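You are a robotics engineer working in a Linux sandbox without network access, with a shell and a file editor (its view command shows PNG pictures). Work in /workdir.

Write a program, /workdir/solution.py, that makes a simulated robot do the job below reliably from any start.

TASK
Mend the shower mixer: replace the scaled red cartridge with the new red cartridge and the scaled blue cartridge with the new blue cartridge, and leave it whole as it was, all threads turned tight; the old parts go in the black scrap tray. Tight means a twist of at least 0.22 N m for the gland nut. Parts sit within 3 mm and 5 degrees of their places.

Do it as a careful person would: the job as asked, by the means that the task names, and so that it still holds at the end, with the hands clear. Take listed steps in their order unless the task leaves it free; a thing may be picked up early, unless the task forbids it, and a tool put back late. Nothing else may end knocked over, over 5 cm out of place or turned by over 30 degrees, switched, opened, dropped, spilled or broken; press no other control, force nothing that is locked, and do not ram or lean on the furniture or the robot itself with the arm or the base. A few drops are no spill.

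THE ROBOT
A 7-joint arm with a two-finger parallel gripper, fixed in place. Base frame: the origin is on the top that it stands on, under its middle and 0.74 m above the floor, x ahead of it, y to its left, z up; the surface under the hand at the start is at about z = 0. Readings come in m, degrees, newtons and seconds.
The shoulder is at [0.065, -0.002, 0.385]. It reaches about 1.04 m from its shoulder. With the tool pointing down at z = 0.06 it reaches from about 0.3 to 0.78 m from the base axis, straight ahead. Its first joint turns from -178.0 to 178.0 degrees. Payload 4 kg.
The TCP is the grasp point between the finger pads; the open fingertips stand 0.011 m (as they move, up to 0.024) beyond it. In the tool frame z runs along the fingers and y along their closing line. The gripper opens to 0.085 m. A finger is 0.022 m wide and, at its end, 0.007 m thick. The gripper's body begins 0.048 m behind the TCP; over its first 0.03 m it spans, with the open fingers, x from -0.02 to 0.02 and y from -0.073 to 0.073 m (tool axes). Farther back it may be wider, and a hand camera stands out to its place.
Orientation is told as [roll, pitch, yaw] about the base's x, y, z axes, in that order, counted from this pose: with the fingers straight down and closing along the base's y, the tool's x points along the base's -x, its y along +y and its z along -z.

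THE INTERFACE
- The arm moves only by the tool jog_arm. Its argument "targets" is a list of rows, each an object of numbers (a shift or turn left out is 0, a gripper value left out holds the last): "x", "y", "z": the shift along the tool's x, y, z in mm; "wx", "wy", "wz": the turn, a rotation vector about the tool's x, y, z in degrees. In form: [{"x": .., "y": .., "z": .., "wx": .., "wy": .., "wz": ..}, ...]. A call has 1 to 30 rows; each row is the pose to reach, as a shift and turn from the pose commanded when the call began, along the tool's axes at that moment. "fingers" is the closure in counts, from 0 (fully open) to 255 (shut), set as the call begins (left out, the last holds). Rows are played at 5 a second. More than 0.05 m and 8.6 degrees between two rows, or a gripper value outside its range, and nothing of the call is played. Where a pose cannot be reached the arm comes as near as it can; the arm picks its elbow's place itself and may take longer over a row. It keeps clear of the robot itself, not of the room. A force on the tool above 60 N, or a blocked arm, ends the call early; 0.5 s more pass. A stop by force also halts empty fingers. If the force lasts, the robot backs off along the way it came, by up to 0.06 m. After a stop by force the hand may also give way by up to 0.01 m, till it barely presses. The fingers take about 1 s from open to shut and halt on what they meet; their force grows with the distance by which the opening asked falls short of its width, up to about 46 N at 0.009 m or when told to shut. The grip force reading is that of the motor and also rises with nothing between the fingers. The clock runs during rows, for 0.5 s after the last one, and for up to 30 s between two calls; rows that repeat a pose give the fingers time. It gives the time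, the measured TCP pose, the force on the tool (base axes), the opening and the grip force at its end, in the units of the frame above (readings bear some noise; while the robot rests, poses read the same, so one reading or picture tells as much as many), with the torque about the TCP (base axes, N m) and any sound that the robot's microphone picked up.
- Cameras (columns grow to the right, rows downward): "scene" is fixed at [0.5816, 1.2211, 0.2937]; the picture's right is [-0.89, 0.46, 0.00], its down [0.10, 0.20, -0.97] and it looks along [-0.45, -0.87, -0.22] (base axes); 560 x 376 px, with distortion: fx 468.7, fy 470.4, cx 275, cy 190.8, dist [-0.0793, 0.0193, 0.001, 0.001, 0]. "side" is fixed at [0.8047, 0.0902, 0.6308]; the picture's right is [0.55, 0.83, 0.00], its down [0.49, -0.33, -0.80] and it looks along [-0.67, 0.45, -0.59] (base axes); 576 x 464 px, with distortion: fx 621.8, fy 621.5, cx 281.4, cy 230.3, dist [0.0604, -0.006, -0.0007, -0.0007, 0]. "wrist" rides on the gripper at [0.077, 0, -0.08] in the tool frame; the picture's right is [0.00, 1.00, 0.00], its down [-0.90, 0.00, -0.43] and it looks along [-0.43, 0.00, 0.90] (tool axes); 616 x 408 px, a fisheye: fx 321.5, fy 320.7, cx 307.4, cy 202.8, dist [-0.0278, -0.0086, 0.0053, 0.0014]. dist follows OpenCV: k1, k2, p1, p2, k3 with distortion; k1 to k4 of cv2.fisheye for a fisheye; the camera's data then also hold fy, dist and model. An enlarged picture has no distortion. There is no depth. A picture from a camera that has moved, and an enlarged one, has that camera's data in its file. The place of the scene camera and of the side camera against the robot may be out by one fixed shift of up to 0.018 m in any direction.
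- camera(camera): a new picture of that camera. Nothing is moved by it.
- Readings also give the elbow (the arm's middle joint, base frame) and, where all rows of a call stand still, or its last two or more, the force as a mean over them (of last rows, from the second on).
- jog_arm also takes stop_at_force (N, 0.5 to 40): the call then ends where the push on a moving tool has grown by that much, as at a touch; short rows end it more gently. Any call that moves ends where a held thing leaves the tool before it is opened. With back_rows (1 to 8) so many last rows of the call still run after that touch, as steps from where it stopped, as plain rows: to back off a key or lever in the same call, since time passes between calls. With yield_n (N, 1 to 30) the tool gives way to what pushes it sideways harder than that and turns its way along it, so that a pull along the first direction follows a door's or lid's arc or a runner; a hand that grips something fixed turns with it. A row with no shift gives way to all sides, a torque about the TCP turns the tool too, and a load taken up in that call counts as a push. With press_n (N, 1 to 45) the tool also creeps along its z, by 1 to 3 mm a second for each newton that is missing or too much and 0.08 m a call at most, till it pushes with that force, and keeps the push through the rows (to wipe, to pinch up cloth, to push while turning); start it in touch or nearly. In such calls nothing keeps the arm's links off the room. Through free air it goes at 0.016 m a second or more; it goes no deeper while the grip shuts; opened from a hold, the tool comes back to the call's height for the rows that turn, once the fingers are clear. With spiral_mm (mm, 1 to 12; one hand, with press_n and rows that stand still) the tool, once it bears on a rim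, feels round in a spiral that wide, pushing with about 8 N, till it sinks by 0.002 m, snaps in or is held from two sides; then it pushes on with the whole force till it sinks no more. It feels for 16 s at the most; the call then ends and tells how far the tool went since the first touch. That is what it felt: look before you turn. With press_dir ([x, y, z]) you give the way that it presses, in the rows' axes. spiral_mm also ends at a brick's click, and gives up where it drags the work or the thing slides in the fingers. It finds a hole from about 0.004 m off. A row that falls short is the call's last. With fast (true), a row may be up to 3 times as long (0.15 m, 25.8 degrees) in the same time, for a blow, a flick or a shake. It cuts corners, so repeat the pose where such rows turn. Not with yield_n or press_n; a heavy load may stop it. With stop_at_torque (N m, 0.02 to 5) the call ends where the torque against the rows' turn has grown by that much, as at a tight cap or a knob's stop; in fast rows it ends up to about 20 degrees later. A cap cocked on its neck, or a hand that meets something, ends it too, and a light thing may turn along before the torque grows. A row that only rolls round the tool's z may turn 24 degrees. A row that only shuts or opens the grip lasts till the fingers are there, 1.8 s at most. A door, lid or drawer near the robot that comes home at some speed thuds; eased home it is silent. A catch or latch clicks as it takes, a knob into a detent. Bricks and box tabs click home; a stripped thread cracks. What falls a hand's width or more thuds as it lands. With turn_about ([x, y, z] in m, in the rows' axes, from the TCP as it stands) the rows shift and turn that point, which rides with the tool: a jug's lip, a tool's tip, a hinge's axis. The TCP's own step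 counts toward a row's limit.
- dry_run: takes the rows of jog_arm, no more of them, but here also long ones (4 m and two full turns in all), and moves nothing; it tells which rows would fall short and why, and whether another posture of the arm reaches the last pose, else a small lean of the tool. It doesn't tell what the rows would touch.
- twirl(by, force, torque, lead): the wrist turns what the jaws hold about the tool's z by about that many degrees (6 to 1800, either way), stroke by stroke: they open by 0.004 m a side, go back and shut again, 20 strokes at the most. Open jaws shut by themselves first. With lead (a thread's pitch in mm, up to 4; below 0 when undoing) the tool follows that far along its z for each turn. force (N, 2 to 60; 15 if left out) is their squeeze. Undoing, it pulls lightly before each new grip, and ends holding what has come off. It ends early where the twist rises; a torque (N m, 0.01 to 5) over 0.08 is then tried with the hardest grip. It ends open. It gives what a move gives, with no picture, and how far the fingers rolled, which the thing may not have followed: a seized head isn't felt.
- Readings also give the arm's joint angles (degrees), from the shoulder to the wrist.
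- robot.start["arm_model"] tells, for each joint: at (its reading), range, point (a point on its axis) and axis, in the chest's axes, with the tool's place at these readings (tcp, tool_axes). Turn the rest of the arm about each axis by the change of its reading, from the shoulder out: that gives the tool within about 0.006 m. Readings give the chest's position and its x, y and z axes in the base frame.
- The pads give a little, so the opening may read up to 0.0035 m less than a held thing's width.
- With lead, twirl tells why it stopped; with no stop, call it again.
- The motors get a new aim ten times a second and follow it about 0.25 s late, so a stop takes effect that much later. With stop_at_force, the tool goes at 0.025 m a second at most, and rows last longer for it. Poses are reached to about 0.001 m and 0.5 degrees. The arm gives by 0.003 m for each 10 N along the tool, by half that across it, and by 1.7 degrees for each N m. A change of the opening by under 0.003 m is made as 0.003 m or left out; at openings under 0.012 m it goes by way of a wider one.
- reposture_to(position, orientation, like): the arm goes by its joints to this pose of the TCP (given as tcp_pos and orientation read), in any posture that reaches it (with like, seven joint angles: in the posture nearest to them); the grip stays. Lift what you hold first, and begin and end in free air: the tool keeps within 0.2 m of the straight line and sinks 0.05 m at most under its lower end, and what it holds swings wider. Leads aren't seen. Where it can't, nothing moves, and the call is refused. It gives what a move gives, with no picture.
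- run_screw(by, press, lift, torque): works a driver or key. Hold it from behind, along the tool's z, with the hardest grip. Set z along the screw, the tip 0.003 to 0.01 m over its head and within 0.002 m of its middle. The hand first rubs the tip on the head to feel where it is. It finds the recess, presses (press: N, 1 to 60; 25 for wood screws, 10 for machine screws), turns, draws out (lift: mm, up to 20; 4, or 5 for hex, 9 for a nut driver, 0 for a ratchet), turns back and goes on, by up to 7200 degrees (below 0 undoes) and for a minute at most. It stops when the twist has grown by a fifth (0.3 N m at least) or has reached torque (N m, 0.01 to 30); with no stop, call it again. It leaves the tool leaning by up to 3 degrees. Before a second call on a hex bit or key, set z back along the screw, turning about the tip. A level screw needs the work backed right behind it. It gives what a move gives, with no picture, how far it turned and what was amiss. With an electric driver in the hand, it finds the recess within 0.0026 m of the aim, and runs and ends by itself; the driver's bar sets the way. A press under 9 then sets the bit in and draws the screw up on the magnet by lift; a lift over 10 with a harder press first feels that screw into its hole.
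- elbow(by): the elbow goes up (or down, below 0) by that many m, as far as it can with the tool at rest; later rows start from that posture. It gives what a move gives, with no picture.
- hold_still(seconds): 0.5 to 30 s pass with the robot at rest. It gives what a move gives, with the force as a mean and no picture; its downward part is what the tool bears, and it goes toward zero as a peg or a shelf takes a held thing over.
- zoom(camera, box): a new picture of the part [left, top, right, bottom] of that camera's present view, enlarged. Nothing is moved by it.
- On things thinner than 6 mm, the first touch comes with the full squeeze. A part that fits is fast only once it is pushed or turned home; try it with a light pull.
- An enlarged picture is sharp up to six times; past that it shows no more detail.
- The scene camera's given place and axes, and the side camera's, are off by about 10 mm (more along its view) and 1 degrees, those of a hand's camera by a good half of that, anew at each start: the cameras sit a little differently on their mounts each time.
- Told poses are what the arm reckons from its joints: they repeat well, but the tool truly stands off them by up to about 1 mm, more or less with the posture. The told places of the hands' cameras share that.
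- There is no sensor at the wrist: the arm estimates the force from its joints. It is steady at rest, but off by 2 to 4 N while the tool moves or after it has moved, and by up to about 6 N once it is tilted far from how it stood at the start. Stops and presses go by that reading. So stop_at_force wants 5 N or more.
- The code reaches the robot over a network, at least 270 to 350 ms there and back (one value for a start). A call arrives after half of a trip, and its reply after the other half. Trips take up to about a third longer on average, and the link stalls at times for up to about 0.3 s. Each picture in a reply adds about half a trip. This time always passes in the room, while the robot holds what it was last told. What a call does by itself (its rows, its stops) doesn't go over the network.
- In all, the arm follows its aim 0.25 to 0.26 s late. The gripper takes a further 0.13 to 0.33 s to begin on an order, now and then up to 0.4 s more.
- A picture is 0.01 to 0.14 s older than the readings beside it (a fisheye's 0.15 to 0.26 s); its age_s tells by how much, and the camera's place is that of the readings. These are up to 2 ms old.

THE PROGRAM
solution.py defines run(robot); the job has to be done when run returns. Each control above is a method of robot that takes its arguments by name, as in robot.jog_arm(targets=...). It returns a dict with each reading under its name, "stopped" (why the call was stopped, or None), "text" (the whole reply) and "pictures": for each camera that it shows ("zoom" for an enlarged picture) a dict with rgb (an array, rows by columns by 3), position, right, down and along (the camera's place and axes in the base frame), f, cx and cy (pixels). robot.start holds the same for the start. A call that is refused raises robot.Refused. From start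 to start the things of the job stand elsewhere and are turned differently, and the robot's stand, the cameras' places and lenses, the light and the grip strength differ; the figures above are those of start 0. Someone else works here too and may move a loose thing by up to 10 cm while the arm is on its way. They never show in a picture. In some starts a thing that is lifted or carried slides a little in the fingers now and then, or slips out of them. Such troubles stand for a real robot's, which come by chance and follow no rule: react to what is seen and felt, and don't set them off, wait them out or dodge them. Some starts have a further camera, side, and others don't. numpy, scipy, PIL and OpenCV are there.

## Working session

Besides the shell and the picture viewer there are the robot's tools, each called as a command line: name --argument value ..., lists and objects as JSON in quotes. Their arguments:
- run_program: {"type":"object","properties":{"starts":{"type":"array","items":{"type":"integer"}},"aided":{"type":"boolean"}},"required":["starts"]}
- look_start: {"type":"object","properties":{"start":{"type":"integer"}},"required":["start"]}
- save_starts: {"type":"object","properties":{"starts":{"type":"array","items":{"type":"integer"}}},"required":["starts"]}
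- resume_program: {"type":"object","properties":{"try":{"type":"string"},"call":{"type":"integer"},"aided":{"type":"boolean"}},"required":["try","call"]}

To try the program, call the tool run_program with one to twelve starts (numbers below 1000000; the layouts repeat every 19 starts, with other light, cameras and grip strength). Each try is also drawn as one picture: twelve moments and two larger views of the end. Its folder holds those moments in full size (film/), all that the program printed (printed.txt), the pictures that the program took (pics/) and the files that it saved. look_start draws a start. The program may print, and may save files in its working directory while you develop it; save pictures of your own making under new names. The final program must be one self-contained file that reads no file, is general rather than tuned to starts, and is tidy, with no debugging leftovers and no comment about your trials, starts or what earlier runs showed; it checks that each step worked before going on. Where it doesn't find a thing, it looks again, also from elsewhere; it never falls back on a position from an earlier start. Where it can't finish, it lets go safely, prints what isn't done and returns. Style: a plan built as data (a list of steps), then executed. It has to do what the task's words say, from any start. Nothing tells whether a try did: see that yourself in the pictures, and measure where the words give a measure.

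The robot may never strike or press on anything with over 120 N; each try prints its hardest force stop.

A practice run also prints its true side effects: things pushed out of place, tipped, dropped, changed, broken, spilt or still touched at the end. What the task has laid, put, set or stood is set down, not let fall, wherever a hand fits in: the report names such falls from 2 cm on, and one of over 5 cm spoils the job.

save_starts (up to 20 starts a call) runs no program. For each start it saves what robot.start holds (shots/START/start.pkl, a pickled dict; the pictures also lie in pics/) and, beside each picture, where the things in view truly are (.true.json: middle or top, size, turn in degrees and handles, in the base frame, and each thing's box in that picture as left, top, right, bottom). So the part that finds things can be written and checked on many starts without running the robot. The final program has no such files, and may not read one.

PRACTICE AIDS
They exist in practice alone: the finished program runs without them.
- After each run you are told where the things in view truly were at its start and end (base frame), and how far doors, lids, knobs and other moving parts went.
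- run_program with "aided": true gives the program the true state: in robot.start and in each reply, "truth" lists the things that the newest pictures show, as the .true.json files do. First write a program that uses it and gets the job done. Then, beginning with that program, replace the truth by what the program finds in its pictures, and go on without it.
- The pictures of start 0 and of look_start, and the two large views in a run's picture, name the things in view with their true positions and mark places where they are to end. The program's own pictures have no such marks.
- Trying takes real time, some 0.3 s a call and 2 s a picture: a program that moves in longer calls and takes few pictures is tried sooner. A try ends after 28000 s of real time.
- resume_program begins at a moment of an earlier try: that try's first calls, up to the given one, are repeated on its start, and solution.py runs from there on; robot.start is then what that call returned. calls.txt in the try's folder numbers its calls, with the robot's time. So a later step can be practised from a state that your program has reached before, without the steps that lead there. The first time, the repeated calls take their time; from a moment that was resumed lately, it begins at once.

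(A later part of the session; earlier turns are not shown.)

```bash
cd /workdir; cat src/c_vision.py src/d_things.py
```

```text
# ---------------------------------------------------------------- shapes and pictures

PLAIN, RED, BLUE, BRASS, DARK = range(5)


def polygon(corners, size=1.0, start=0.0):
    angles = np.radians(start + np.arange(corners) * 360 / corners)
    return size * np.c_[np.cos(angles), np.sin(angles)]


def rectangle(length, width, corner=0.0):
    centres = np.array([[1, 1], [-1, 1], [-1, -1], [1, -1]]) * (np.array([length, width]) / 2 - corner)
    arcs = [polygon(12, corner, 90 * k)[:4 if corner else 1] + centre for k, centre in enumerate(centres)]
    return np.vstack(arcs)


CIRCLE = polygon(32)


def level(outline, z):
    return np.c_[outline, np.full(len(outline), z)]


class Solid:
    """A convex body through a stack of outlines, with sample points along its edges."""

    def __init__(self, levels, paint=PLAIN, pose=np.eye(4), spacing=0.002, rims=None):
        rings = apply(pose, np.array(levels))
        ahead = np.roll(rings, -1, axis=1)
        count, flat = rings.shape[1], len(rings) == 1
        top = np.broadcast_to(pose[:3, 2], (1, count, 3))
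        sides = unit(np.cross(ahead[:-1] - rings[:-1], rings[1:] - rings[:-1]))
        faces = np.concatenate([top if flat else -top, sides, top])
        self.paint, self.corners = paint, rings.reshape(-1, 3)
        normals = np.vstack([faces[0, :1], sides.reshape(-1, 3), faces[-1, :1]])
        self.planes = None if flat else np.c_[normals, -(self.corners @ normals.T).max(axis=0)]
        edges = []
        for j, k in np.ndindex(len(rings), count):
            if rims is None or j in rims:
                outward = np.cross(ahead[j, k] - rings[j, k], top[0, 0]) if flat else faces[j, k] + faces[j + 1, k]
                edges.append((rings[j, k], ahead[j, k], faces[j, k], faces[j + 1, k], outward, 0))
            if j + 1 < len(rings):
                one, other = sides[j, k - 1], sides[j, k]
                edges.append((rings[j, k], rings[j + 1, k], one, other, one + other, count > 8))
        samples = []
        for a, b, one, other, outward, smooth in edges:
            pieces = max(1, round(np.linalg.norm(b - a) / spacing))
            samples += [np.r_[a + (b - a) * (i + 0.5) / pieces, unit(b - a), one, other, unit(outward),
                              smooth, paint, flat] for i in range(pieces)]
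        self.samples = np.array(samples)

    def moved(self, pose):
        other = copy.copy(self)
        other.corners = apply(pose, self.corners)
        other.samples = self.samples.copy()
        other.samples[:, :15] = (self.samples[:, :15].reshape(-1, 3) @ pose[:3, :3].T).reshape(-1, 15)
        other.samples[:, :3] += pose[:3, 3]
        other.planes = None if self.planes is None else self.planes @ inverse(pose)
        return other

    def hides(self, points, eye):
        near = points @ self.planes[:, :3].T + self.planes[:, 3] + 0.0003
        far = self.planes[:, :3] @ eye + self.planes[:, 3] + 0.0003
        crossing = near / np.where(near == far, 1e-12, near - far)
        enter = np.where(near > 0, crossing, 0).max(axis=1)
        leave = np.where(far > 0, crossing, 1).min(axis=1)
        return (enter < leave) & ~((near > 0) & (far > 0)).any(axis=1)


def lathe(profile, paint=PLAIN, pose=np.eye(4), **options):
    """A round solid from (radius, height) pairs; one pair alone makes a flat spot."""
    return Solid([level(CIRCLE * r, z) for r, z in profile], paint, pose, **options)


def prism(outline, bottom, top, paint=PLAIN, **options):
    return Solid([level(outline, bottom), level(outline, top)], paint, **options)


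class Shape:
    def __init__(self, *solids):
        self.pieces = solids
        self.solids = [solid for solid in solids if solid.planes is not None]
        self.samples = np.vstack([solid.samples for solid in solids])
        self.corners = np.vstack([solid.corners for solid in self.solids])

    def hides(self, pose, points, eye):
        """Which of the points this shape, at this pose, hides from the eye."""
        points, eye = apply(inverse(pose), points), apply(inverse(pose), eye)
        hidden = np.zeros(len(points), bool)
        rays = unit(points - eye)
        for solid in self.solids:
            middle = solid.corners.mean(axis=0)
            size = np.linalg.norm(solid.corners - middle, axis=1).max()
            close = ~hidden & (np.linalg.norm(np.cross(rays, middle - eye), axis=1) < size)
            if close.any():
                hidden[close] = solid.hides(points[close], eye)
        return hidden


def finger_hulls(gap):
    """Convex point sets, in the tool frame, that wrap the fingers and their links."""
    tip, pad = finger_reach(gap), gap / 2
    parts = [[(0.0118, pad - 0.0004, tip + 0.001), (0.0118, pad + 0.008, tip + 0.001),
              (0.0118, pad + 0.0145, tip - 0.018), (0.0118, pad - 0.0004, tip - 0.05),
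              (0.0118, pad + 0.018, tip - 0.05)],
             [(0.02, pad + 0.001, tip - 0.039), (0.02, pad + 0.03, tip - 0.038), (0.02, pad + 0.032, tip - 0.05),
              (0.02, 0.005, -0.075), (0.02, 0.074, -0.075)]]
    return [np.array([(x * front, y * side, z) for x, y, z in part for front in (-1, 1)])
            for part in parts for side in (-1, 1)]


class Mount:
    """How the wrist camera truly sits, against the place that the robot tells."""

    def __init__(self):
        self.error = np.eye(4)


class View:
    """A wrist picture with its camera, its colour layers and the part of it that the hand leaves clear."""

    def __init__(self, picture, hand, gap, mount):
        self.hand, self.gap, self.mount = hand, gap, mount
        self.told = shift(*picture["position"])
        self.told[:3, :3] = Rotation.from_matrix(
            np.column_stack([picture[axis] for axis in ("right", "down", "along")])).as_matrix()
        self.focal = np.array([picture["f"], picture.get("fy", picture["f"])])
        self.centre = np.array([picture["cx"], picture["cy"]])
        self.lens = np.array(picture["dist"], float) if picture.get("model") == "fisheye" else None
        rgb = cv2.GaussianBlur(picture["rgb"].astype(np.float32), (0, 0), 0.6)
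        r, g, b = np.moveaxis(rgb, 2, 0)
        self.rgb = rgb
        self.tints = np.dstack([np.minimum(r - g, r - 2 * g + b) / (r + 20), np.minimum(b - g, b - r) / (b + 20),
                                (np.minimum(r, g) - b) / (g + 20), -np.log(rgb.max(axis=2) + 10)])
        self.grain = float(np.median(np.linalg.norm(rgb[:, 2:] - rgb[:, :-2], axis=2)))
        self.mask_hand()

    def cover(self, bodies):
        """The pixels that convex sets of points cover."""
        mask = np.zeros(self.rgb.shape[:2], np.uint8)
        for points in bodies:
            cv2.fillConvexPoly(mask, cv2.convexHull(self.project(points).round().astype(np.int32)), 1)
        return mask > 0

    def mask_hand(self):
        ahead = self.rays(np.dstack(np.indices(self.rgb.shape[:2])[::-1])) @ self.pose[:3, 2] > 0.5
        fingers = self.cover(apply(self.hand, between(hull)) for hull in finger_hulls(self.gap))
        self.clear = ndimage.binary_erosion(ahead & ~fingers, iterations=2)

    @property
    def pose(self):
        return self.told @ self.mount.error

    @property
    def eye(self):
        return self.pose[:3, 3]

    def bent(self, theta):
        return theta * np.polyval(np.r_[self.lens[::-1], 1.0], theta ** 2)

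    def project(self, points):
        local = apply(inverse(self.pose), points)
        side = np.maximum(np.linalg.norm(local[..., :2], axis=-1), 1e-9)
        theta = np.minimum(np.arctan2(side, local[..., 2]), 1.4)
        out = np.tan(theta) if self.lens is None else self.bent(theta)
        return local[..., :2] * (out / side)[..., None] * self.focal + self.centre

    def rays(self, pixels):
        flat = (np.asarray(pixels, float) - self.centre) / self.focal
        out = np.maximum(np.linalg.norm(flat, axis=-1), 1e-9)
        table = np.linspace(0, 1.4, 300)
        theta = np.arctan(out) if self.lens is None else np.interp(out, self.bent(table), table)
        local = np.concatenate([flat * (np.sin(theta) / out)[..., None], np.cos(theta)[..., None]], axis=-1)
        return local @ self.pose[:3, :3].T

    def ground(self, pixels, z):
        """Where the rays through these pixels come down to a height."""
        rays = self.rays(pixels)
        return self.eye + rays * ((z - self.eye[2]) / np.minimum(rays[..., 2:], -0.05))

    def shows(self, pixels):
        height, width = self.clear.shape
        pixels = np.round(pixels).astype(int)
        return self.clear[np.clip(pixels[..., 1], 0, height - 1), np.clip(pixels[..., 0], 0, width - 1)]

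    def blobs(self, mask):
        """The pixels of each patch of a mask."""
        _, labels, stats, _ = cv2.connectedComponentsWithStats((mask & self.clear).astype(np.uint8))
        return [np.argwhere(labels == label)[:, ::-1] for label in np.flatnonzero(stats[:, 4] >= 8) if label]

    @staticmethod
    def sample(layer, pixels):
        grid = pixels.astype(np.float32).reshape(len(pixels), -1, 2)
        values = cv2.remap(layer, grid, None, cv2.INTER_LINEAR, borderMode=cv2.BORDER_REPLICATE)
        return values.reshape(pixels.shape[:-1] + layer.shape[2:])

    def contrast(self, pixels, normals, paints, width):
        """For edges by places: the step in colour across each, and how well it suits the paint inside.

        Metal mirrors whatever is round it, so any colour suits it."""
        across = width * normals[:, None]
        inner, outer = self.sample(self.rgb, pixels - across), self.sample(self.rgb, pixels + across)
        step = np.linalg.norm(inner - outer, axis=-1)
        suits = np.clip((step - 1.5 * self.grain) / (0.015 * (inner + outer).sum(axis=-1) + 4), 0, 1)
        layer = np.maximum(paints - 1, 0)[:, None, None]
        inner, outer = (np.take_along_axis(self.sample(self.tints, pixels + side * 1.3 * across), layer, 2)[..., 0]
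                        for side in (-1, 1))
        coloured = np.clip((inner - outer) / 0.12, 0, 1) * np.clip((inner - 0.03) / 0.09, 0, 1)
        gates = [1.0, coloured, coloured, 1.0, np.clip((inner - outer) / 0.25, 0, 1)]
        return step, suits * np.choose(paints[:, None], gates) * self.shows(pixels)


class Outline:
    """The edges of a shape at a pose that a view can show, and how they move with the pose."""

    def __init__(self, view, shape, pose, frame, others=()):
        samples = shape.samples
        sight = apply(inverse(pose), view.eye) - samples[:, :3]
        one, other = ((sight * samples[:, k:k + 3]).sum(axis=1) > 0 for k in (6, 9))
        border = (one != other) | ((samples[:, 17] > 0) & one)
        keep = border | (one & (samples[:, 15] == 0) & ~np.isin(samples[:, 16], (RED, BLUE, DARK)))
        keep[keep] = view.shows(view.project(apply(pose, samples[keep, :3])))
        for body, place in [(shape, pose)] + [(thing.shape, thing.pose) for thing in others]:
            keep[keep] = ~body.hides(place, apply(pose, samples[keep, :3]), view.eye)
        samples = samples[keep]
        points = apply(pose, samples[:, :3])
        self.view, self.paints = view, samples[:, 16].astype(int)
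        self.pixels = view.project(points)
        slopes = np.stack([view.project(points + 1e-4 * axis) - self.pixels for axis in np.eye(3)], axis=2) / 1e-4
        along, outward = (np.einsum("nij,nj->ni", slopes, samples[:, k:k + 3] @ pose[:3, :3].T) for k in (3, 12))
        self.normals = unit(along[:, ::-1] * [1, -1])
        self.normals *= np.where((self.normals * outward).sum(axis=1) < 0, -1, 1)[:, None]
        swings = np.radians(np.cross(frame[:3, :3].T[None], (points - frame[:3, 3])[:, None])).transpose(0, 2, 1)
        self.motion = np.concatenate([slopes @ frame[:3, :3], slopes @ swings], axis=2)

    def __len__(self):
        return len(self.pixels)

    def scan(self, steps, width):
        """For each small change of the pose, how well some of the edges then lie on the picture's."""
        some = np.linspace(0, len(self) - 1, min(len(self), 150)).astype(int)
        pixels = self.pixels[some, None] + np.einsum("nij,mj->nmi", self.motion[some], steps)
        return self.view.contrast(pixels, self.normals[some], self.paints[some], width)[1].mean(axis=0)

    def match(self, reach):
        """For each edge: how far out the picture's edge lies, and how clear it is."""
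        offsets = np.arange(-reach - 0.5, reach + 0.6, 0.5)
        pixels = self.pixels[:, None] + offsets[:, None] * self.normals[:, None]
        step, suits = self.view.contrast(pixels, self.normals, self.paints, 1.0)
        before, here, after = step[:, :-2], step[:, 1:-1], step[:, 2:]
        suits = suits[:, 1:-1] * ((here >= before) & (here > after))
        best = (suits * here ** 0.3 / (1 + (offsets[1:-1] / reach) ** 2)).argmax(axis=1)
        before, here, after, suits = (a[np.arange(len(self)), best] for a in (before, here, after, suits))
        fraction = np.clip((after - before) / np.maximum(2 * here - before - after, 1e-6) / 4, -0.25, 0.25)
        return offsets[best + 1] + fraction, suits


class Fit:
    """The pose near a guess that lays a shape's edges on those in the views.

    The pose may change along and about the frame's axes by about the spread (m and degrees).
    score is the share of the edges that are found; weight grows with each view that bears the pose out."""

    def __init__(self, shape, pose, frame, spread, views, others=(), reaches=(5, 3, 2, 2)):
        self.pose, self.score, self.weight, self.count, self.certainty = pose, 0.0, 0.0, 0, np.zeros((6, 6))
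        prior = np.diag(1 / np.maximum(spread, 1e-7) ** 2)
        change = np.zeros(6)
        for reach in reaches:
            outlines = [Outline(view, shape, self.pose, frame, others) for view in views]
            outlines = [outline for outline in outlines if len(outline) >= 10]
            if not outlines:
                return
            misses, suits = np.hstack([outline.match(reach) for outline in outlines])
            slopes = np.vstack([np.einsum("ni,nij->nj", o.normals, o.motion) for o in outlines])
            step = np.zeros(6)
            for softness in (0.6, 0.35, 0.25, 0.25):
                weights = suits / (1 + ((misses - slopes @ step) / (softness * reach)) ** 2) ** 2
                self.certainty = slopes.T * weights @ slopes
                step = np.linalg.solve(self.certainty + prior, slopes.T @ (weights * misses) - prior @ change)
            change += step
            self.pose = frame @ twist(change) @ inverse(frame) @ pose
        found = suits * np.exp(-(misses - slopes @ step) ** 2 / 2)
        shares = np.split(found, np.cumsum([len(outline) for outline in outlines[:-1]], dtype=int))
        self.score, self.count = float(found.mean()), len(found)
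        self.weight = sum(max(share.mean() - 0.3, -0.1) * min(1, len(share) / 100) ** 0.5 for share in shares)

    @property
    def good(self):
        """Enough for a thing that was expected there."""
        return self.score > 0.44 and self.count >= 30

    @property
    def sure(self):
        return self.score > 0.57 and self.count >= 30


def search(shape, guesses, span, view, others=(), keep=3, plane=np.eye(4)):
    """Slides each guessed pose by up to span along a plane's x and y, and gives the likeliest places."""
    found = []
    for pose in guesses:
        outline = Outline(view, shape, pose, plane, others)
        if len(outline) < 10:
            continue
        pixel = 1 / np.linalg.norm(outline.motion[:, :, :2], axis=1).max(axis=1).mean()
        width = max(1.2, span / pixel / 14)
        count = int(span / (1.3 * width * pixel)) + 1
        line = np.arange(-count, count + 1) * 1.3 * width * pixel
        steps = np.array([(x, y, 0, 0, 0, 0) for x in line for y in line])
        scores = outline.scan(steps, width)
        found.append((scores.max(), shift(*plane[:3, :3] @ steps[scores.argmax(), :3]) @ pose))
    return [pose for _, pose in sorted(found, key=lambda pair: -pair[0])[:keep]]


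# ---------------------------------------------------------------- the things of the job

SIDES = {"red": (RED, -0.05), "blue": (BLUE, 0.05)}
BOARD_TOP, TRAY_FLOOR, PITCH = 0.008, 0.004, 0.002


class Thing:
    """Its frame has the origin under its middle and z along its axis; pose is None until it is found.

    marks: (paint, place, area) of patches to find it by.
    pairs: (place, area) of blue patches with a red twin at -x, which give the thing's direction.
    tilts: the turns about its y with which it lies on a level top, upright first.
    symmetry: the turn about its axis that leaves it looking the same, 0 for a round thing."""

    marks, pairs, tilts, symmetry = (), (), (0,), 0
    fitted, scrapped, last_seen = False, False, None

    def __init__(self, name, *solids):
        self.name, self.shape, self.pose = name, Shape(*solids), None
        self.rests = [self.tipped(y=tilt) for tilt in self.tilts]

    def tipped(self, x=0, y=0):
        """The pose in which it touches a level top when it is turned so."""
        return raised(turn(x, y), -lowest(turn(x, y), self.shape.corners))

    @property
    def place(self):
        return self.pose[:3, 3]

    @property
    def upright(self):
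        return self.pose[2, 2] > 0.95


class Part(Thing):
    """A thing that goes on the mixer.

    seat: its pose on the mixer.
    entry, stop: how far above the seat it can first meet the mixer, and where it comes to rest by itself.
    width: what the fingers close on.
    facings, holds_at: the directions from which they can do so, and the places along its x.
    hold: the height above its foot of the TCP in the usual grip from above.
    waists: the places along its axis for the pads when it does not stand upright.
    lean: how far the hand may lean while it takes the part off the mixer or puts it on.
    pull: the force that may be needed to lift it.
    askew, ledges: the turns about its x and y with which, and the heights at which, it may lie after a fall."""

    seat = entry = width = hold = waists = None
    stop, facings, holds_at, lean, pull = 0.0, range(0, 360, 15), (0,), 8, 15
    askew, ledges = [(0, 25), (0, 60), (0, 120), (0, 155)], ()

    @property
    def opening(self):
        return self.width + 0.016


class Body(Thing):
    symmetry = 360
    pairs = [((0.05, 0, 0.119), 0.0005), ((0.083, 0, 0.081), 0.00015), ((0.05, -0.034, 0.009), 0.00025),
             ((0.109, 0, 0.028), 0.0004)]

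    def __init__(self):
        solids = [prism(rectangle(0.2383, 0.0986), 0, 0.008, spacing=0.004, rims=[1]),
                  lathe([(0.0142, -0.1016), (0.0142, 0.1016)], BRASS, shift(z=0.024) @ turn(y=90),
                        spacing=0.004, rims=[]),
                  lathe([(0.0117, 0), (0.0117, 0.045)], BRASS, shift(z=0.024) @ turn(x=-90), rims=[1])]
        for paint, x in SIDES.values():
            solids += [lathe([(0.0089, 0.009)], paint, shift(x, -0.0341)),
                       lathe([(0.0145, 0.1016), (0.0145, 0.1156)], paint, shift(z=0.024) @ turn(y=90 * np.sign(x))),
                       lathe([(0.0152, 0.024), (0.0152, 0.06)], BRASS, shift(x), rims=[1])]
        super().__init__("mixer", *solids)


class Tray(Thing):
    marks, symmetry = [(DARK, (0, 0, 0.016), 0.015)], 180

    def __init__(self):
        super().__init__("scrap tray", prism(rectangle(0.13, 0.11, 0.012), 0, 0.028, DARK, spacing=0.004))


class Handle(Part):
    """snapped: whether it has been pressed onto its stem and not been pulled since."""

    snapped, ledges = True, (0.081,)
    width, hold, waists, entry, stop, pull, tilts = 0.042, 0.027, (0.016, 0.026), 0.027, 0.006, 40, (0, 90, 180)

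    def __init__(self, side):
        paint, x = SIDES[side]
        super().__init__(side + " handle", lathe([(0.021, 0), (0.021, 0.033), (0.018, 0.036)]),
                         lathe([(0.0129, 0.0362)], paint))
        self.marks = [(paint, (0, 0, 0.036), 0.0005), (PLAIN, (0, 0, 0.018), 0.002)]
        self.seat = shift(x, 0, 0.083)


class Plate(Part):
    length, width, hold, waists, entry, seat = 0.19, 0.056, 0.022, (0.012,), 0.039, shift(z=0.071)
    facings, holds_at, symmetry, tilts = (0, 180), (0, -0.02, 0.02, -0.04, 0.04, -0.06, 0.06), 360, (0, 90, 180)
    marks, pairs, ledges = [(PLAIN, (0, 0, 0.005), 0.01)], [((0.083, 0, 0.01), 0.00015)], (0.04, 0.071, 0.11)
    askew = ([(sense * x, 0) for x in range(20, 180, 20) for sense in (-1, 1)]
             + [(0, y) for y in (-30, -15, 15, 30, 150, 165)])

    def __init__(self):
        super().__init__("cover plate", prism(rectangle(self.length, 0.0558), 0, 0.01, spacing=0.004),
                         *[lathe([(0.0069, 0.0105)], paint, shift(1.66 * x)) for paint, x in SIDES.values()],
                         *[lathe([(0.0073, 0)], PLAIN, shift(x) @ face)
                           for _, x in SIDES.values() for face in (shift(z=0.01), turn(x=180))])


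class Nut(Part):
    """wound: by how many degrees it is screwed on."""

    width, hold, waists, entry, stop = 0.039, 0.025, (0.011,), 0.045, 0.006
    facings, symmetry, tilts, wound = range(30, 360, 60), 60, (0, 90, 180), 1230
    marks = [(BRASS, (0, 0, 0.011), 0.0016), (PLAIN, (0, 0, 0.011), 0.0018)]

    def __init__(self, side):
        super().__init__(side + " gland nut", prism(polygon(6, 0.0225, 30), 0, 0.022, BRASS),
                         lathe([(0.007, 0.022)]), lathe([(0.0157, 0)], PLAIN, turn(x=180)))
        self.seat = shift(SIDES[side][1], 0, 0.049)


class Cartridge(Part):
    width, hold, waists, entry, lean, tilts = 0.012, 0.062, (0.04, 0.048, 0.06), 0.02, 36, (0, 99.5)
    askew = [(0, 30), (0, 55), (0, 80), (0, 120), (0, 140)]

    def __init__(self, age, side):
        paint, x = SIDES[side]
        metal = BRASS if age == "new" else PLAIN
        super().__init__(f"{age} {side} cartridge", lathe([(0.01, 0), (0.01, 0.02)], metal, rims=[0]),
                         lathe([(0.0134, 0.0205), (0.0134, 0.0248)], paint),
                         lathe([(0.006, 0.025), (0.006, 0.069), (0.0052, 0.07)], metal, rims=[1, 2]))
        self.marks = [(paint, (0, 0, 0.023), 0.0003)]
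        self.seat = shift(x, 0, 0.04)
```

```bash
cd /workdir; cat src/e_scene.py
```

```text
# ---------------------------------------------------------------- what the camera has seen

CELL, CORNER, CELLS = 0.005, np.array([-0.35, -0.55]), (300, 340)
CRUISE, LEAFLET_TOP = 0.145, 0.28
ON_A_TOP, ANYHOW = np.array([0.01, 0.01, 0.0007, 0.1, 0.1, 6]), np.array([0.01, 0.01, 0.01, 12, 12, 12])


def cell_of(points):
    index = np.clip(((points[..., :2] - CORNER) / CELL).astype(int), 0, np.array(CELLS) - 1)
    return index[..., 0], index[..., 1]


def chroma(rgb):
    return np.log((rgb[..., [0, 2]] + 4) / (rgb[..., [1]] + 4))


class Scene:
    """Where the things are and where the table is bare, from the wrist camera's pictures."""

    def __init__(self):
        self.mount = Mount()
        self.mixer, self.tray = Body(), Tray()
        self.parts = [Plate()]
        for side in SIDES:
            self.parts += [Handle(side), Nut(side), Cartridge("scaled", side), Cartridge("new", side)]
        for part in self.parts:
            part.fitted = not part.name.startswith("new")
        self.cells = level(CORNER + CELL * (np.indices(CELLS).reshape(2, -1).T + 0.5), 0)
        self.bare, self.wooden, self.paper, self.tall = (np.zeros(CELLS, bool) for _ in range(4))
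        self.table_colour, self.balked = None, []

    def named(self, name):
        return next(thing for thing in [self.mixer, self.tray] + self.parts if thing.name == name)

    def known(self, *but):
        return [thing for thing in [self.mixer, self.tray] + self.parts if thing.pose is not None and thing not in but]

    def in_front(self, thing):
        """The things that may hide a thing; those on the mixer count as the mixer's own."""
        return [other for other in self.known(thing, self.tray) if not (thing is self.mixer and other.fitted)]

    def on_mixer(self, part):
        return part.seat if part.pose is None else inverse(self.mixer.pose) @ part.pose

    def shape_of(self, thing):
        if thing is not self.mixer:
            return thing.shape
        return Shape(*thing.shape.pieces, *[piece.moved(self.on_mixer(part))
                                            for part in self.parts if part.fitted for piece in part.shape.pieces])

    def put(self, thing, pose):
        if thing is self.mixer:
            for part in self.parts:
                if part.fitted:
                    part.pose = pose @ self.on_mixer(part)
        elif thing is self.tray:
            for part in self.parts:
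                if part.scrapped:
                    part.pose = pose @ inverse(thing.pose) @ part.pose
        thing.pose = pose

    def forget(self, thing):
        if thing.pose is not None:
            thing.last_seen = thing.place
        if thing is not self.mixer:
            thing.pose, thing.fitted, thing.scrapped = None, False, False

    def refine(self, thing, pose, views, spread=ON_A_TOP, **options):
        spread = spread * [1, 1, 1, 1, 1, bool(thing.symmetry) or pose[2, 2] < 0.9]
        middle = apply(pose, thing.shape.corners.mean(axis=0))
        return Fit(self.shape_of(thing), pose, shift(*middle), spread, views, self.in_front(thing), **options)

    @staticmethod
    def either_way(thing, pose, fit_near):
        """The fit near a pose; for the plate, the one with its ends swapped if the colours say so."""
        fit = fit_near(pose)
        if isinstance(thing, Plate):
            swapped = fit_near(pose @ turn(z=180))
            if swapped.score > 1.08 * fit.score:
                return swapped
        return fit

    def track(self, thing, view):
        """The best fit of a thing close to where it was."""
        def fit_near(pose):
            turns = (0, -3, 3) if thing.symmetry or not thing.upright else (0,)
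            guesses = [shift(*thing.place) @ turn(z=by) @ shift(*-thing.place) @ pose for by in turns]
            poses = search(self.shape_of(thing), guesses, 0.012, view, self.in_front(thing), keep=2)
            return max((self.refine(thing, guess, [view]) for guess in poses + [pose]), key=lambda fit: fit.score)

        return self.either_way(thing, self.levelled(thing, thing.pose), fit_near)

    def settle(self, part, views):
        """The best fit of a part on its stem or in its bore, at whatever height it has come to rest."""
        seat, others = self.mixer.pose @ part.seat, self.in_front(part)
        spread = np.array([0.0007, 0.0007, 0.0004, 0.1, 0.1, 2 * bool(part.symmetry)])

        def best_at(believed, heights):
            spins = range(-30, 30, 4) if part.symmetry == 60 else [0]
            guesses = [at_height(believed, z) @ turn(z=spin) for z in heights for spin in spins]
            poses = search(part.shape, guesses, 0.0005, views[0], others, keep=2) or [believed]
            return max((Fit(part.shape, pose, pose, spread, views, others, (3, 2, 2)) for pose in poses),
                       key=lambda fit: fit.score)

        def fit_near(pose):
            same = best_at(pose, [pose[2, 3]])
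            other = best_at(pose, seat[2, 3] + np.arange(0, part.entry + 0.001, 0.003))
            return other if other.score > 1.2 * same.score else same

        return self.either_way(part, seat if part.pose is None else part.pose, fit_near)

    @staticmethod
    def in_hand(part, views):
        """The best fit of a held part, which may have slid and swung between the fingers."""
        hand, spread = views[0].hand, np.array([0.002, 0.0004, 0.002, 0.2, 1.0, 0.2 * bool(part.symmetry)])
        best = Fit(part.shape, part.pose, hand, spread, views[:1])
        guesses = [hand @ shift(z=z) @ turn(y=swing) @ inverse(hand) @ part.pose
                   for z in (-0.005, 0, 0.005, 0.01, 0.015) for swing in (0, -3, 3, -7, 7, -12, 12, -20, 20)]
        for pose in search(part.shape, guesses, 0.005, views[0], plane=hand @ turn(x=90), keep=4):
            fit = Fit(part.shape, pose, hand, spread * [1, 1, 1, 1, 2, 1], views[:1])
            if fit.score > 1.15 * best.score:
                best = fit
        if len(views) > 1:
            best.pose = Fit(part.shape, best.pose, hand, spread, views, reaches=(3, 2, 2)).pose
        return best

    @staticmethod
    def levelled(thing, pose, within=2.0):
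        """The pose in which the thing rests on a level top, if there is one within so many degrees of this."""
        spins = range(0, 360, thing.symmetry) if thing.symmetry else (0, heading(-pose[2, :2]))
        options = itertools.product([pose @ turn(z=spin) for spin in spins], thing.rests)
        spun, rest = min(options, key=lambda pair: round(angle(pair[0][2, :3], pair[1][2, :3]), 3))
        if angle(spun[2, :3], rest[2, :3]) > within:
            return pose
        z = pose[2, 3] - rest[2, 3]
        top = min((0, TRAY_FLOOR, BOARD_TOP), key=lambda top: abs(top - z))
        return standing(pose[0, 3], pose[1, 3], top if z < 0.0095 else z, heading(spun[:3, 1]) - 90) @ rest

    def strange(self, view):
        """The pixels that show neither the table nor the board where one of them is known to be."""
        rgb = cv2.GaussianBlur(view.rgb, (0, 0), 1)
        cells = cell_of(view.ground(np.dstack(np.indices(view.clear.shape)[::-1]), 0))
        table = ndimage.binary_fill_holes(self.bare) & ~ndimage.binary_dilation(self.wooden | self.tall, iterations=2)
        board = ndimage.binary_erosion(self.wooden, iterations=2)
        return table[cells] & ~self.table_like(rgb) | board[cells] & (self.against_table(rgb)[1] < 0.25)

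    def patches(self, thing, view, paint):
        """The patches of a paint in a view that no other known thing accounts for."""
        if paint == PLAIN:
            mask = ndimage.binary_fill_holes(self.strange(view) & view.clear)
        elif paint == DARK:
            grey, _, light = self.against_table(cv2.GaussianBlur(view.rgb, (0, 0), 1.5))
            mask = (light < 0.25) | ((light < 0.8) & (grey > 0.07))
            return view.blobs(ndimage.binary_opening(ndimage.binary_fill_holes(mask & view.clear), iterations=3))
        else:
            mask = view.tints[..., paint - 1] > {RED: 0.18, BLUE: 0.12, BRASS: 0.5}[paint]
        others = self.in_front(thing) if paint != PLAIN else self.known(thing)
        taken = view.cover(apply(other.pose, piece.corners) for other in others for piece in other.shape.pieces
                           if paint in (PLAIN, piece.paint))
        mask &= ~ndimage.binary_dilation(taken, iterations=2)
        return view.blobs(mask if paint in (RED, BLUE) else ndimage.binary_opening(mask, iterations=2))

    def guesses(self, thing, view, rests):
        """Groups of poses that the patches in a view suggest."""
        paints = [paint for paint, _, _ in thing.marks] + [RED, BLUE] * bool(thing.pairs)
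        patches = {paint: self.patches(thing, view, paint) for paint in paints}

        def sightings(paint, point, area):
            for pixels in patches[paint]:
                place = view.ground(pixels.mean(axis=0), point[2])
                size = len(pixels) / view.focal.prod() * np.sum((place - view.eye) ** 2)
                if 0.2 < size / area < 2.5 and 0.2 < radius(place) < 1.0:
                    yield place, pixels

        for rest, ((x, y, z), area) in itertools.product(rests, thing.pairs):
            ends = apply(rest, [(-x, y, z), (x, y, z)])
            for (red, _), (blue, _) in itertools.product(sightings(RED, ends[0], area), sightings(BLUE, ends[1], area)):
                if rest[2, 2] > 0.1 and abs(np.linalg.norm(blue - red) / (2 * x) - 1) < 0.12:
                    yield [standing(*(red + blue)[:2] / 2, 0, heading(blue - red) + by)
                           @ shift(*-ends.mean(axis=0)[:2]) @ rest for by in (0, -2, 2)]
        for rest, (paint, point, area) in itertools.product(rests, thing.marks):
            point = apply(rest, point)
            for place, pixels in sightings(paint, point, area):
                yaws = range(0, 360, 10) if abs(rest[2, 2]) < 0.99 else range(0, max(thing.symmetry, 1), 6)
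                slides = [0]
                if isinstance(thing, Plate) and abs(rest[2, 0]) < 0.9:
                    box = cv2.boxPoints(cv2.minAreaRect(view.ground(pixels, point[2])[:, :2].astype(np.float32)))
                    side = max(box[1] - box[0], box[2] - box[1], key=np.linalg.norm)
                    place, yaws = box.mean(axis=0), (heading(side), heading(-side))
                    slides = np.array([-0.5, 0, 0.5]) * (thing.length - np.linalg.norm(side))
                yield [standing(*place[:2], 0, yaw) @ shift(slide - point[0], -point[1]) @ rest
                       for yaw in yaws for slide in slides]

    def candidates(self, thing, views, rests):
        """Fits in single views from every guess, the likeliest first and only a few for any one place."""
        shape, others = self.shape_of(thing), self.in_front(thing)
        span = 0.015 if isinstance(thing, (Tray, Plate)) else 0.007
        fits = [self.refine(thing, pose, [view]) for view in views for guesses in self.guesses(thing, view, rests)
                for pose in search(shape, guesses, span, view, others, keep=1)]
        chosen = []
        for fit in sorted(fits, key=lambda fit: -fit.weight):
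            if fit.score > 0.25 and sum(distance(fit.pose, other.pose) < 0.05 for other in chosen) < 10:
                chosen.append(fit)
        return chosen[:40]

    def discover(self, thing, views, together=True):
        """The best fit of a thing that rests on the table or the board anywhere in the views, or None."""
        tops = (0, BOARD_TOP) if isinstance(thing, Part) else (0,)
        fits = self.candidates(thing, views, [raised(rest, top) for rest in thing.rests for top in tops])
        if together and len(views) > 1:
            fits = [self.refine(thing, fit.pose, views) for fit in fits]
        return max(fits, key=lambda fit: fit.weight, default=None)

    def pin_down(self, part, views):
        """The best fit in several views of a part that may have fallen, onto the mixer or against something."""
        tops = (0, BOARD_TOP) + part.ledges
        rests = [raised(rest, top) for rest in part.rests for top in tops] + [part.tipped(*by) for by in part.askew]
        found = self.candidates(part, views, rests)
        free = sorted((self.refine(part, fit.pose, views, ANYHOW, reaches=(7, 5, 4, 3, 2, 2)) for fit in found),
                      key=lambda fit: -fit.weight)
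        flat = [self.refine(part, self.levelled(part, fit.pose, 20), views) for fit in free[:4] + found[:4]]
        ranked = ([(fit.weight, fit) for fit in free] + [(fit.weight * 1.12, fit) for fit in flat]
                  + [(fit.weight * 1.25, fit) for fit in [self.settle(part, views)]])
        return max(ranked, key=lambda pair: pair[0])[1]

    def calibrate(self, views):
        """Finds the camera's true seat on the hand from views of the mixer; gives the misfit in sigmas."""
        shape, rough, seen = self.shape_of(self.mixer), self.mixer.pose, []
        slack = np.diag(np.array([0.0004] * 3 + [0.1] * 3) ** 2)
        for view in views:
            for pose in search(shape, [rough @ turn(z=by) for by in (0, -2, 2)], 0.02, view, keep=1):
                fit = Fit(shape, pose, pose, np.array([0.01] * 3 + [1, 1, 3]), [view], reaches=(8, 6, 4, 3, 2, 2))
                if fit.score > 0.4 and fit.count > 300:
                    scatter = np.linalg.inv(fit.certainty + 1e-6 * np.eye(6)) * 4 + slack
                    seen.append((view, inverse(view.pose) @ fit.pose, np.linalg.cholesky(np.linalg.inv(scatter)).T))
        if len(seen) < 3:
            return np.inf

        def mixer(p):
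            return standing(rough[0, 3] + p[6], rough[1, 3] + p[7], p[8], heading(rough[:3, 0]) + p[9])

        def misfit(p):
            parts = [weight @ untwist(inverse(mixer(p)) @ view.told @ twist(p[:6]) @ pose) for view, pose, weight in seen]
            return np.r_[np.hstack(parts), p[:3] / 0.01, p[3:6] / 1.0, p[8] / 0.0005]

        best = least_squares(misfit, np.zeros(10), x_scale=[1e-3] * 3 + [0.3] * 3 + [1e-3] * 3 + [0.3], loss="soft_l1")
        self.mount.error = twist(best.x[:6])
        self.put(self.mixer, mixer(best.x))
        for view in views:
            view.mask_hand()
        return float(np.sqrt(np.mean(best.fun ** 2)))

    def open_ground(self, view, cells):
        """The colours of the cells in a view, and which of them it shows."""
        pixels = view.project(cells)
        shown = view.shows(pixels)
        for thing in self.known():
            shown[shown] = ~thing.shape.hides(thing.pose, cells[shown], view.eye)
        pixels = np.clip(pixels.round().astype(int), 0, np.array(view.clear.shape[::-1]) - 1)
        return cv2.GaussianBlur(view.rgb, (0, 0), 1.5)[pixels[:, 1], pixels[:, 0]], shown

    def learn_table(self, views):
        """Takes the commonest colour round the mixer for the table's."""
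        ring = self.cells[np.linalg.norm(self.cells - self.mixer.place, axis=1) < 0.15]
        colours = np.vstack([colours[shown] for colours, shown in (self.open_ground(view, ring) for view in views)])
        tints = chroma(colours)
        alike = np.linalg.norm(tints[::25, None] - tints, axis=2) < 0.03
        self.table_colour = np.median(colours[alike[alike.sum(axis=1).argmax()]], axis=0)

    def against_table(self, rgb):
        """How much less green, how much warmer and how many times brighter than the table a colour is."""
        red, blue = np.moveaxis(chroma(rgb) - chroma(self.table_colour), -1, 0)
        return red + blue, red - blue, rgb[..., 1] / self.table_colour[1]

    def table_like(self, rgb):
        grey, warm, light = self.against_table(rgb)
        return (np.abs(grey) < 0.055) & (np.abs(warm) < 0.18) & (light > 0.3)

    def map_ground(self, view):
        colours, shown = self.open_ground(view, self.cells)
        grey, warm, light = (layer.reshape(CELLS) for layer in self.against_table(colours))
        shown = shown.reshape(CELLS)
        paper = shown & (grey > 0.06) & (grey < 0.25) & (warm > -0.05) & (warm < 0.3) & (light > 0.6)
        self.bare |= ndimage.binary_opening(shown & self.table_like(colours).reshape(CELLS), np.ones((9, 9)))
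        self.wooden |= ndimage.binary_opening(shown & (warm > 0.35), iterations=7)
        self.paper |= ndimage.binary_closing(ndimage.binary_opening(paper, iterations=2), iterations=8)
        self.tall = ndimage.binary_opening(self.paper & ~self.wooden & ~self.bare, iterations=3)

    def is_bare(self, view, part, pose):
        """Whether the view still shows bare table where a part is to stand; forgets the spot if not."""
        flat = apply(pose, part.shape.corners)[:, :2]
        near = self.cells[np.linalg.norm(self.cells[:, :2] - flat.mean(axis=0), axis=1) < 0.14]
        hull = cv2.convexHull(flat.astype(np.float32))
        cells = near[[cv2.pointPolygonTest(hull, (x, y), True) > -0.015 for x, y, _ in near]]
        colours, shown = self.open_ground(view, cells)
        grey, warm, light = self.against_table(colours)
        taken = shown & ((np.abs(grey) > 0.15) | (np.abs(warm) > 0.35))
        if taken.sum() < 12:
            return True
        self.bare[cell_of(cells[taken])] = False
        return False

    def heights(self, *but):
        """The height of the known things over each cell."""
        tops = np.zeros(CELLS, np.float32)
        for thing in self.known(*but):
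            for solid in thing.shape.solids:
                corners = apply(thing.pose, solid.corners)
                hull = cv2.convexHull(np.column_stack(cell_of(corners)[::-1]).astype(np.int32))
                drawn = cv2.drawContours(np.zeros_like(tops), [hull], 0, float(corners[:, 2].max()),
                                         1 if thing is self.tray else cv2.FILLED)
                tops = np.maximum(tops, drawn)
        return tops

    def ceiling(self, *but):
        """The height above which the way is free."""
        return max([CRUISE] + [apply(thing.pose, thing.shape.corners)[:, 2].max() + 0.02 for thing in self.known(*but)])

    def spots(self, part, rest=np.eye(4)):
        """Poses for a part on bare table, each with a cost; roomy ones close to the mixer cost least."""
        free = self.bare & ~ndimage.binary_fill_holes(ndimage.grey_dilation(self.heights(part), 3) > 0)
        plate = self.named("cover plate")
        if isinstance(part, Handle) and plate.fitted:
            for _, berth in self.spots(plate)[:1]:
                free[cell_of(apply(berth, between(plate.shape.corners * [1, 1.6, 1])))] = False
        room = ndimage.distance_transform_edt(free) * CELL
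        shelter = ndimage.distance_transform_edt(~self.tall) * CELL
        places = self.cells.reshape(*CELLS, 3)[::3, ::3].reshape(-1, 3)
        reach = np.linalg.norm(places[:, :2] - SHOULDER[:2], axis=1)
        places = places[(reach > 0.35) & (reach < 0.68)]
        middle = apply(rest, (part.shape.corners.min(axis=0) + part.shape.corners.max(axis=0)) / 2)
        beyond = max(np.ptp(apply(rest, part.shape.corners)[:, 0]) / 2 - 0.025, 0)
        found = []
        for yaw in range(0, 360, 15 if beyond or part.symmetry else 30):
            cells = cell_of(places[:, None] + np.linspace(-beyond, beyond, 5)[:, None] * direction(yaw))
            clearance, sheltered = room[cells].min(axis=1), shelter[cells].min(axis=1)
            costs = (4 * np.linalg.norm(places - self.mixer.place, axis=1) + 30 * np.maximum(0.07 - clearance, 0)
                     + 15 * np.maximum(0.14 - sheltered, 0))
            ranked = [k for k in np.argsort(costs) if clearance[k] >= 0.04]
            found += [(costs[k], standing(*places[k], yaw) @ shift(-middle[0], -middle[1]) @ rest)
                      for k in ranked[:100:10] + ranked[100:400:30]]
        return sorted(found, key=lambda pair: pair[0])

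    def tray_spots(self, part):
        """Poses for a part in the tray, away from what is in there; upright ones cost least."""
        taken = [other.place for other in self.parts if other.scrapped and other is not part]
        found = []
        for x, y in ((-0.025, 0), (0.025, 0), (0, -0.02), (0, 0.02)):
            place = apply(self.tray.pose, (x, y, TRAY_FLOOR))
            room = min((np.linalg.norm((place - other)[:2]) for other in taken), default=1)
            cost = 1 + abs(y) * 25 + 100 * max(0.045 - room, 0) - np.linalg.norm(place - SHOULDER)
            found += [(cost, standing(*place, yaw)) for yaw in range(0, 360, 15)]
            for yaw in (heading(self.tray.pose[:3, 0]) + by for by in ((90, 270) if x else (0, 180))):
                found += [(cost + 2, standing(*place, yaw) @ shift(-0.035) @ rest) for rest in part.rests[1:]]
        return sorted(found, key=lambda pair: pair[0])

    def seats(self, part):
        """The poses in which a part may sit on the mixer."""
        yaws = range(0, 360, 15) if isinstance(part, (Nut, Cartridge)) else [0]
        return [(0, self.mixer.pose @ part.seat @ turn(z=yaw)) for yaw in yaws]

    def on_stem(self, part, play):
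        """Whether a part is in line with its seat, and at most that much above it."""
        pose = inverse(part.seat) @ self.on_mixer(part)
        straight = pose[2, 2] > 0.997 and (pose[0, 0] > 0.997 or not isinstance(part, Plate))
        return bool(straight and np.hypot(*pose[:2, 3]) < 0.003 and -0.004 < pose[2, 3] < play + 0.0025)

    def is_home(self, part, play=0.0):
        play += 0.002 * isinstance(part, Cartridge)
        return part.fitted and self.on_stem(part, play) and (not isinstance(part, Handle) or part.snapped)

    def in_tray(self, part):
        if part.pose is None or part.fitted:
            return False
        corners = apply(inverse(self.tray.pose) @ part.pose, part.shape.corners)
        return bool((np.abs(corners.mean(axis=0)[:2]) < [0.055, 0.045]).all() and corners[:, 2].min() < 0.012)
```

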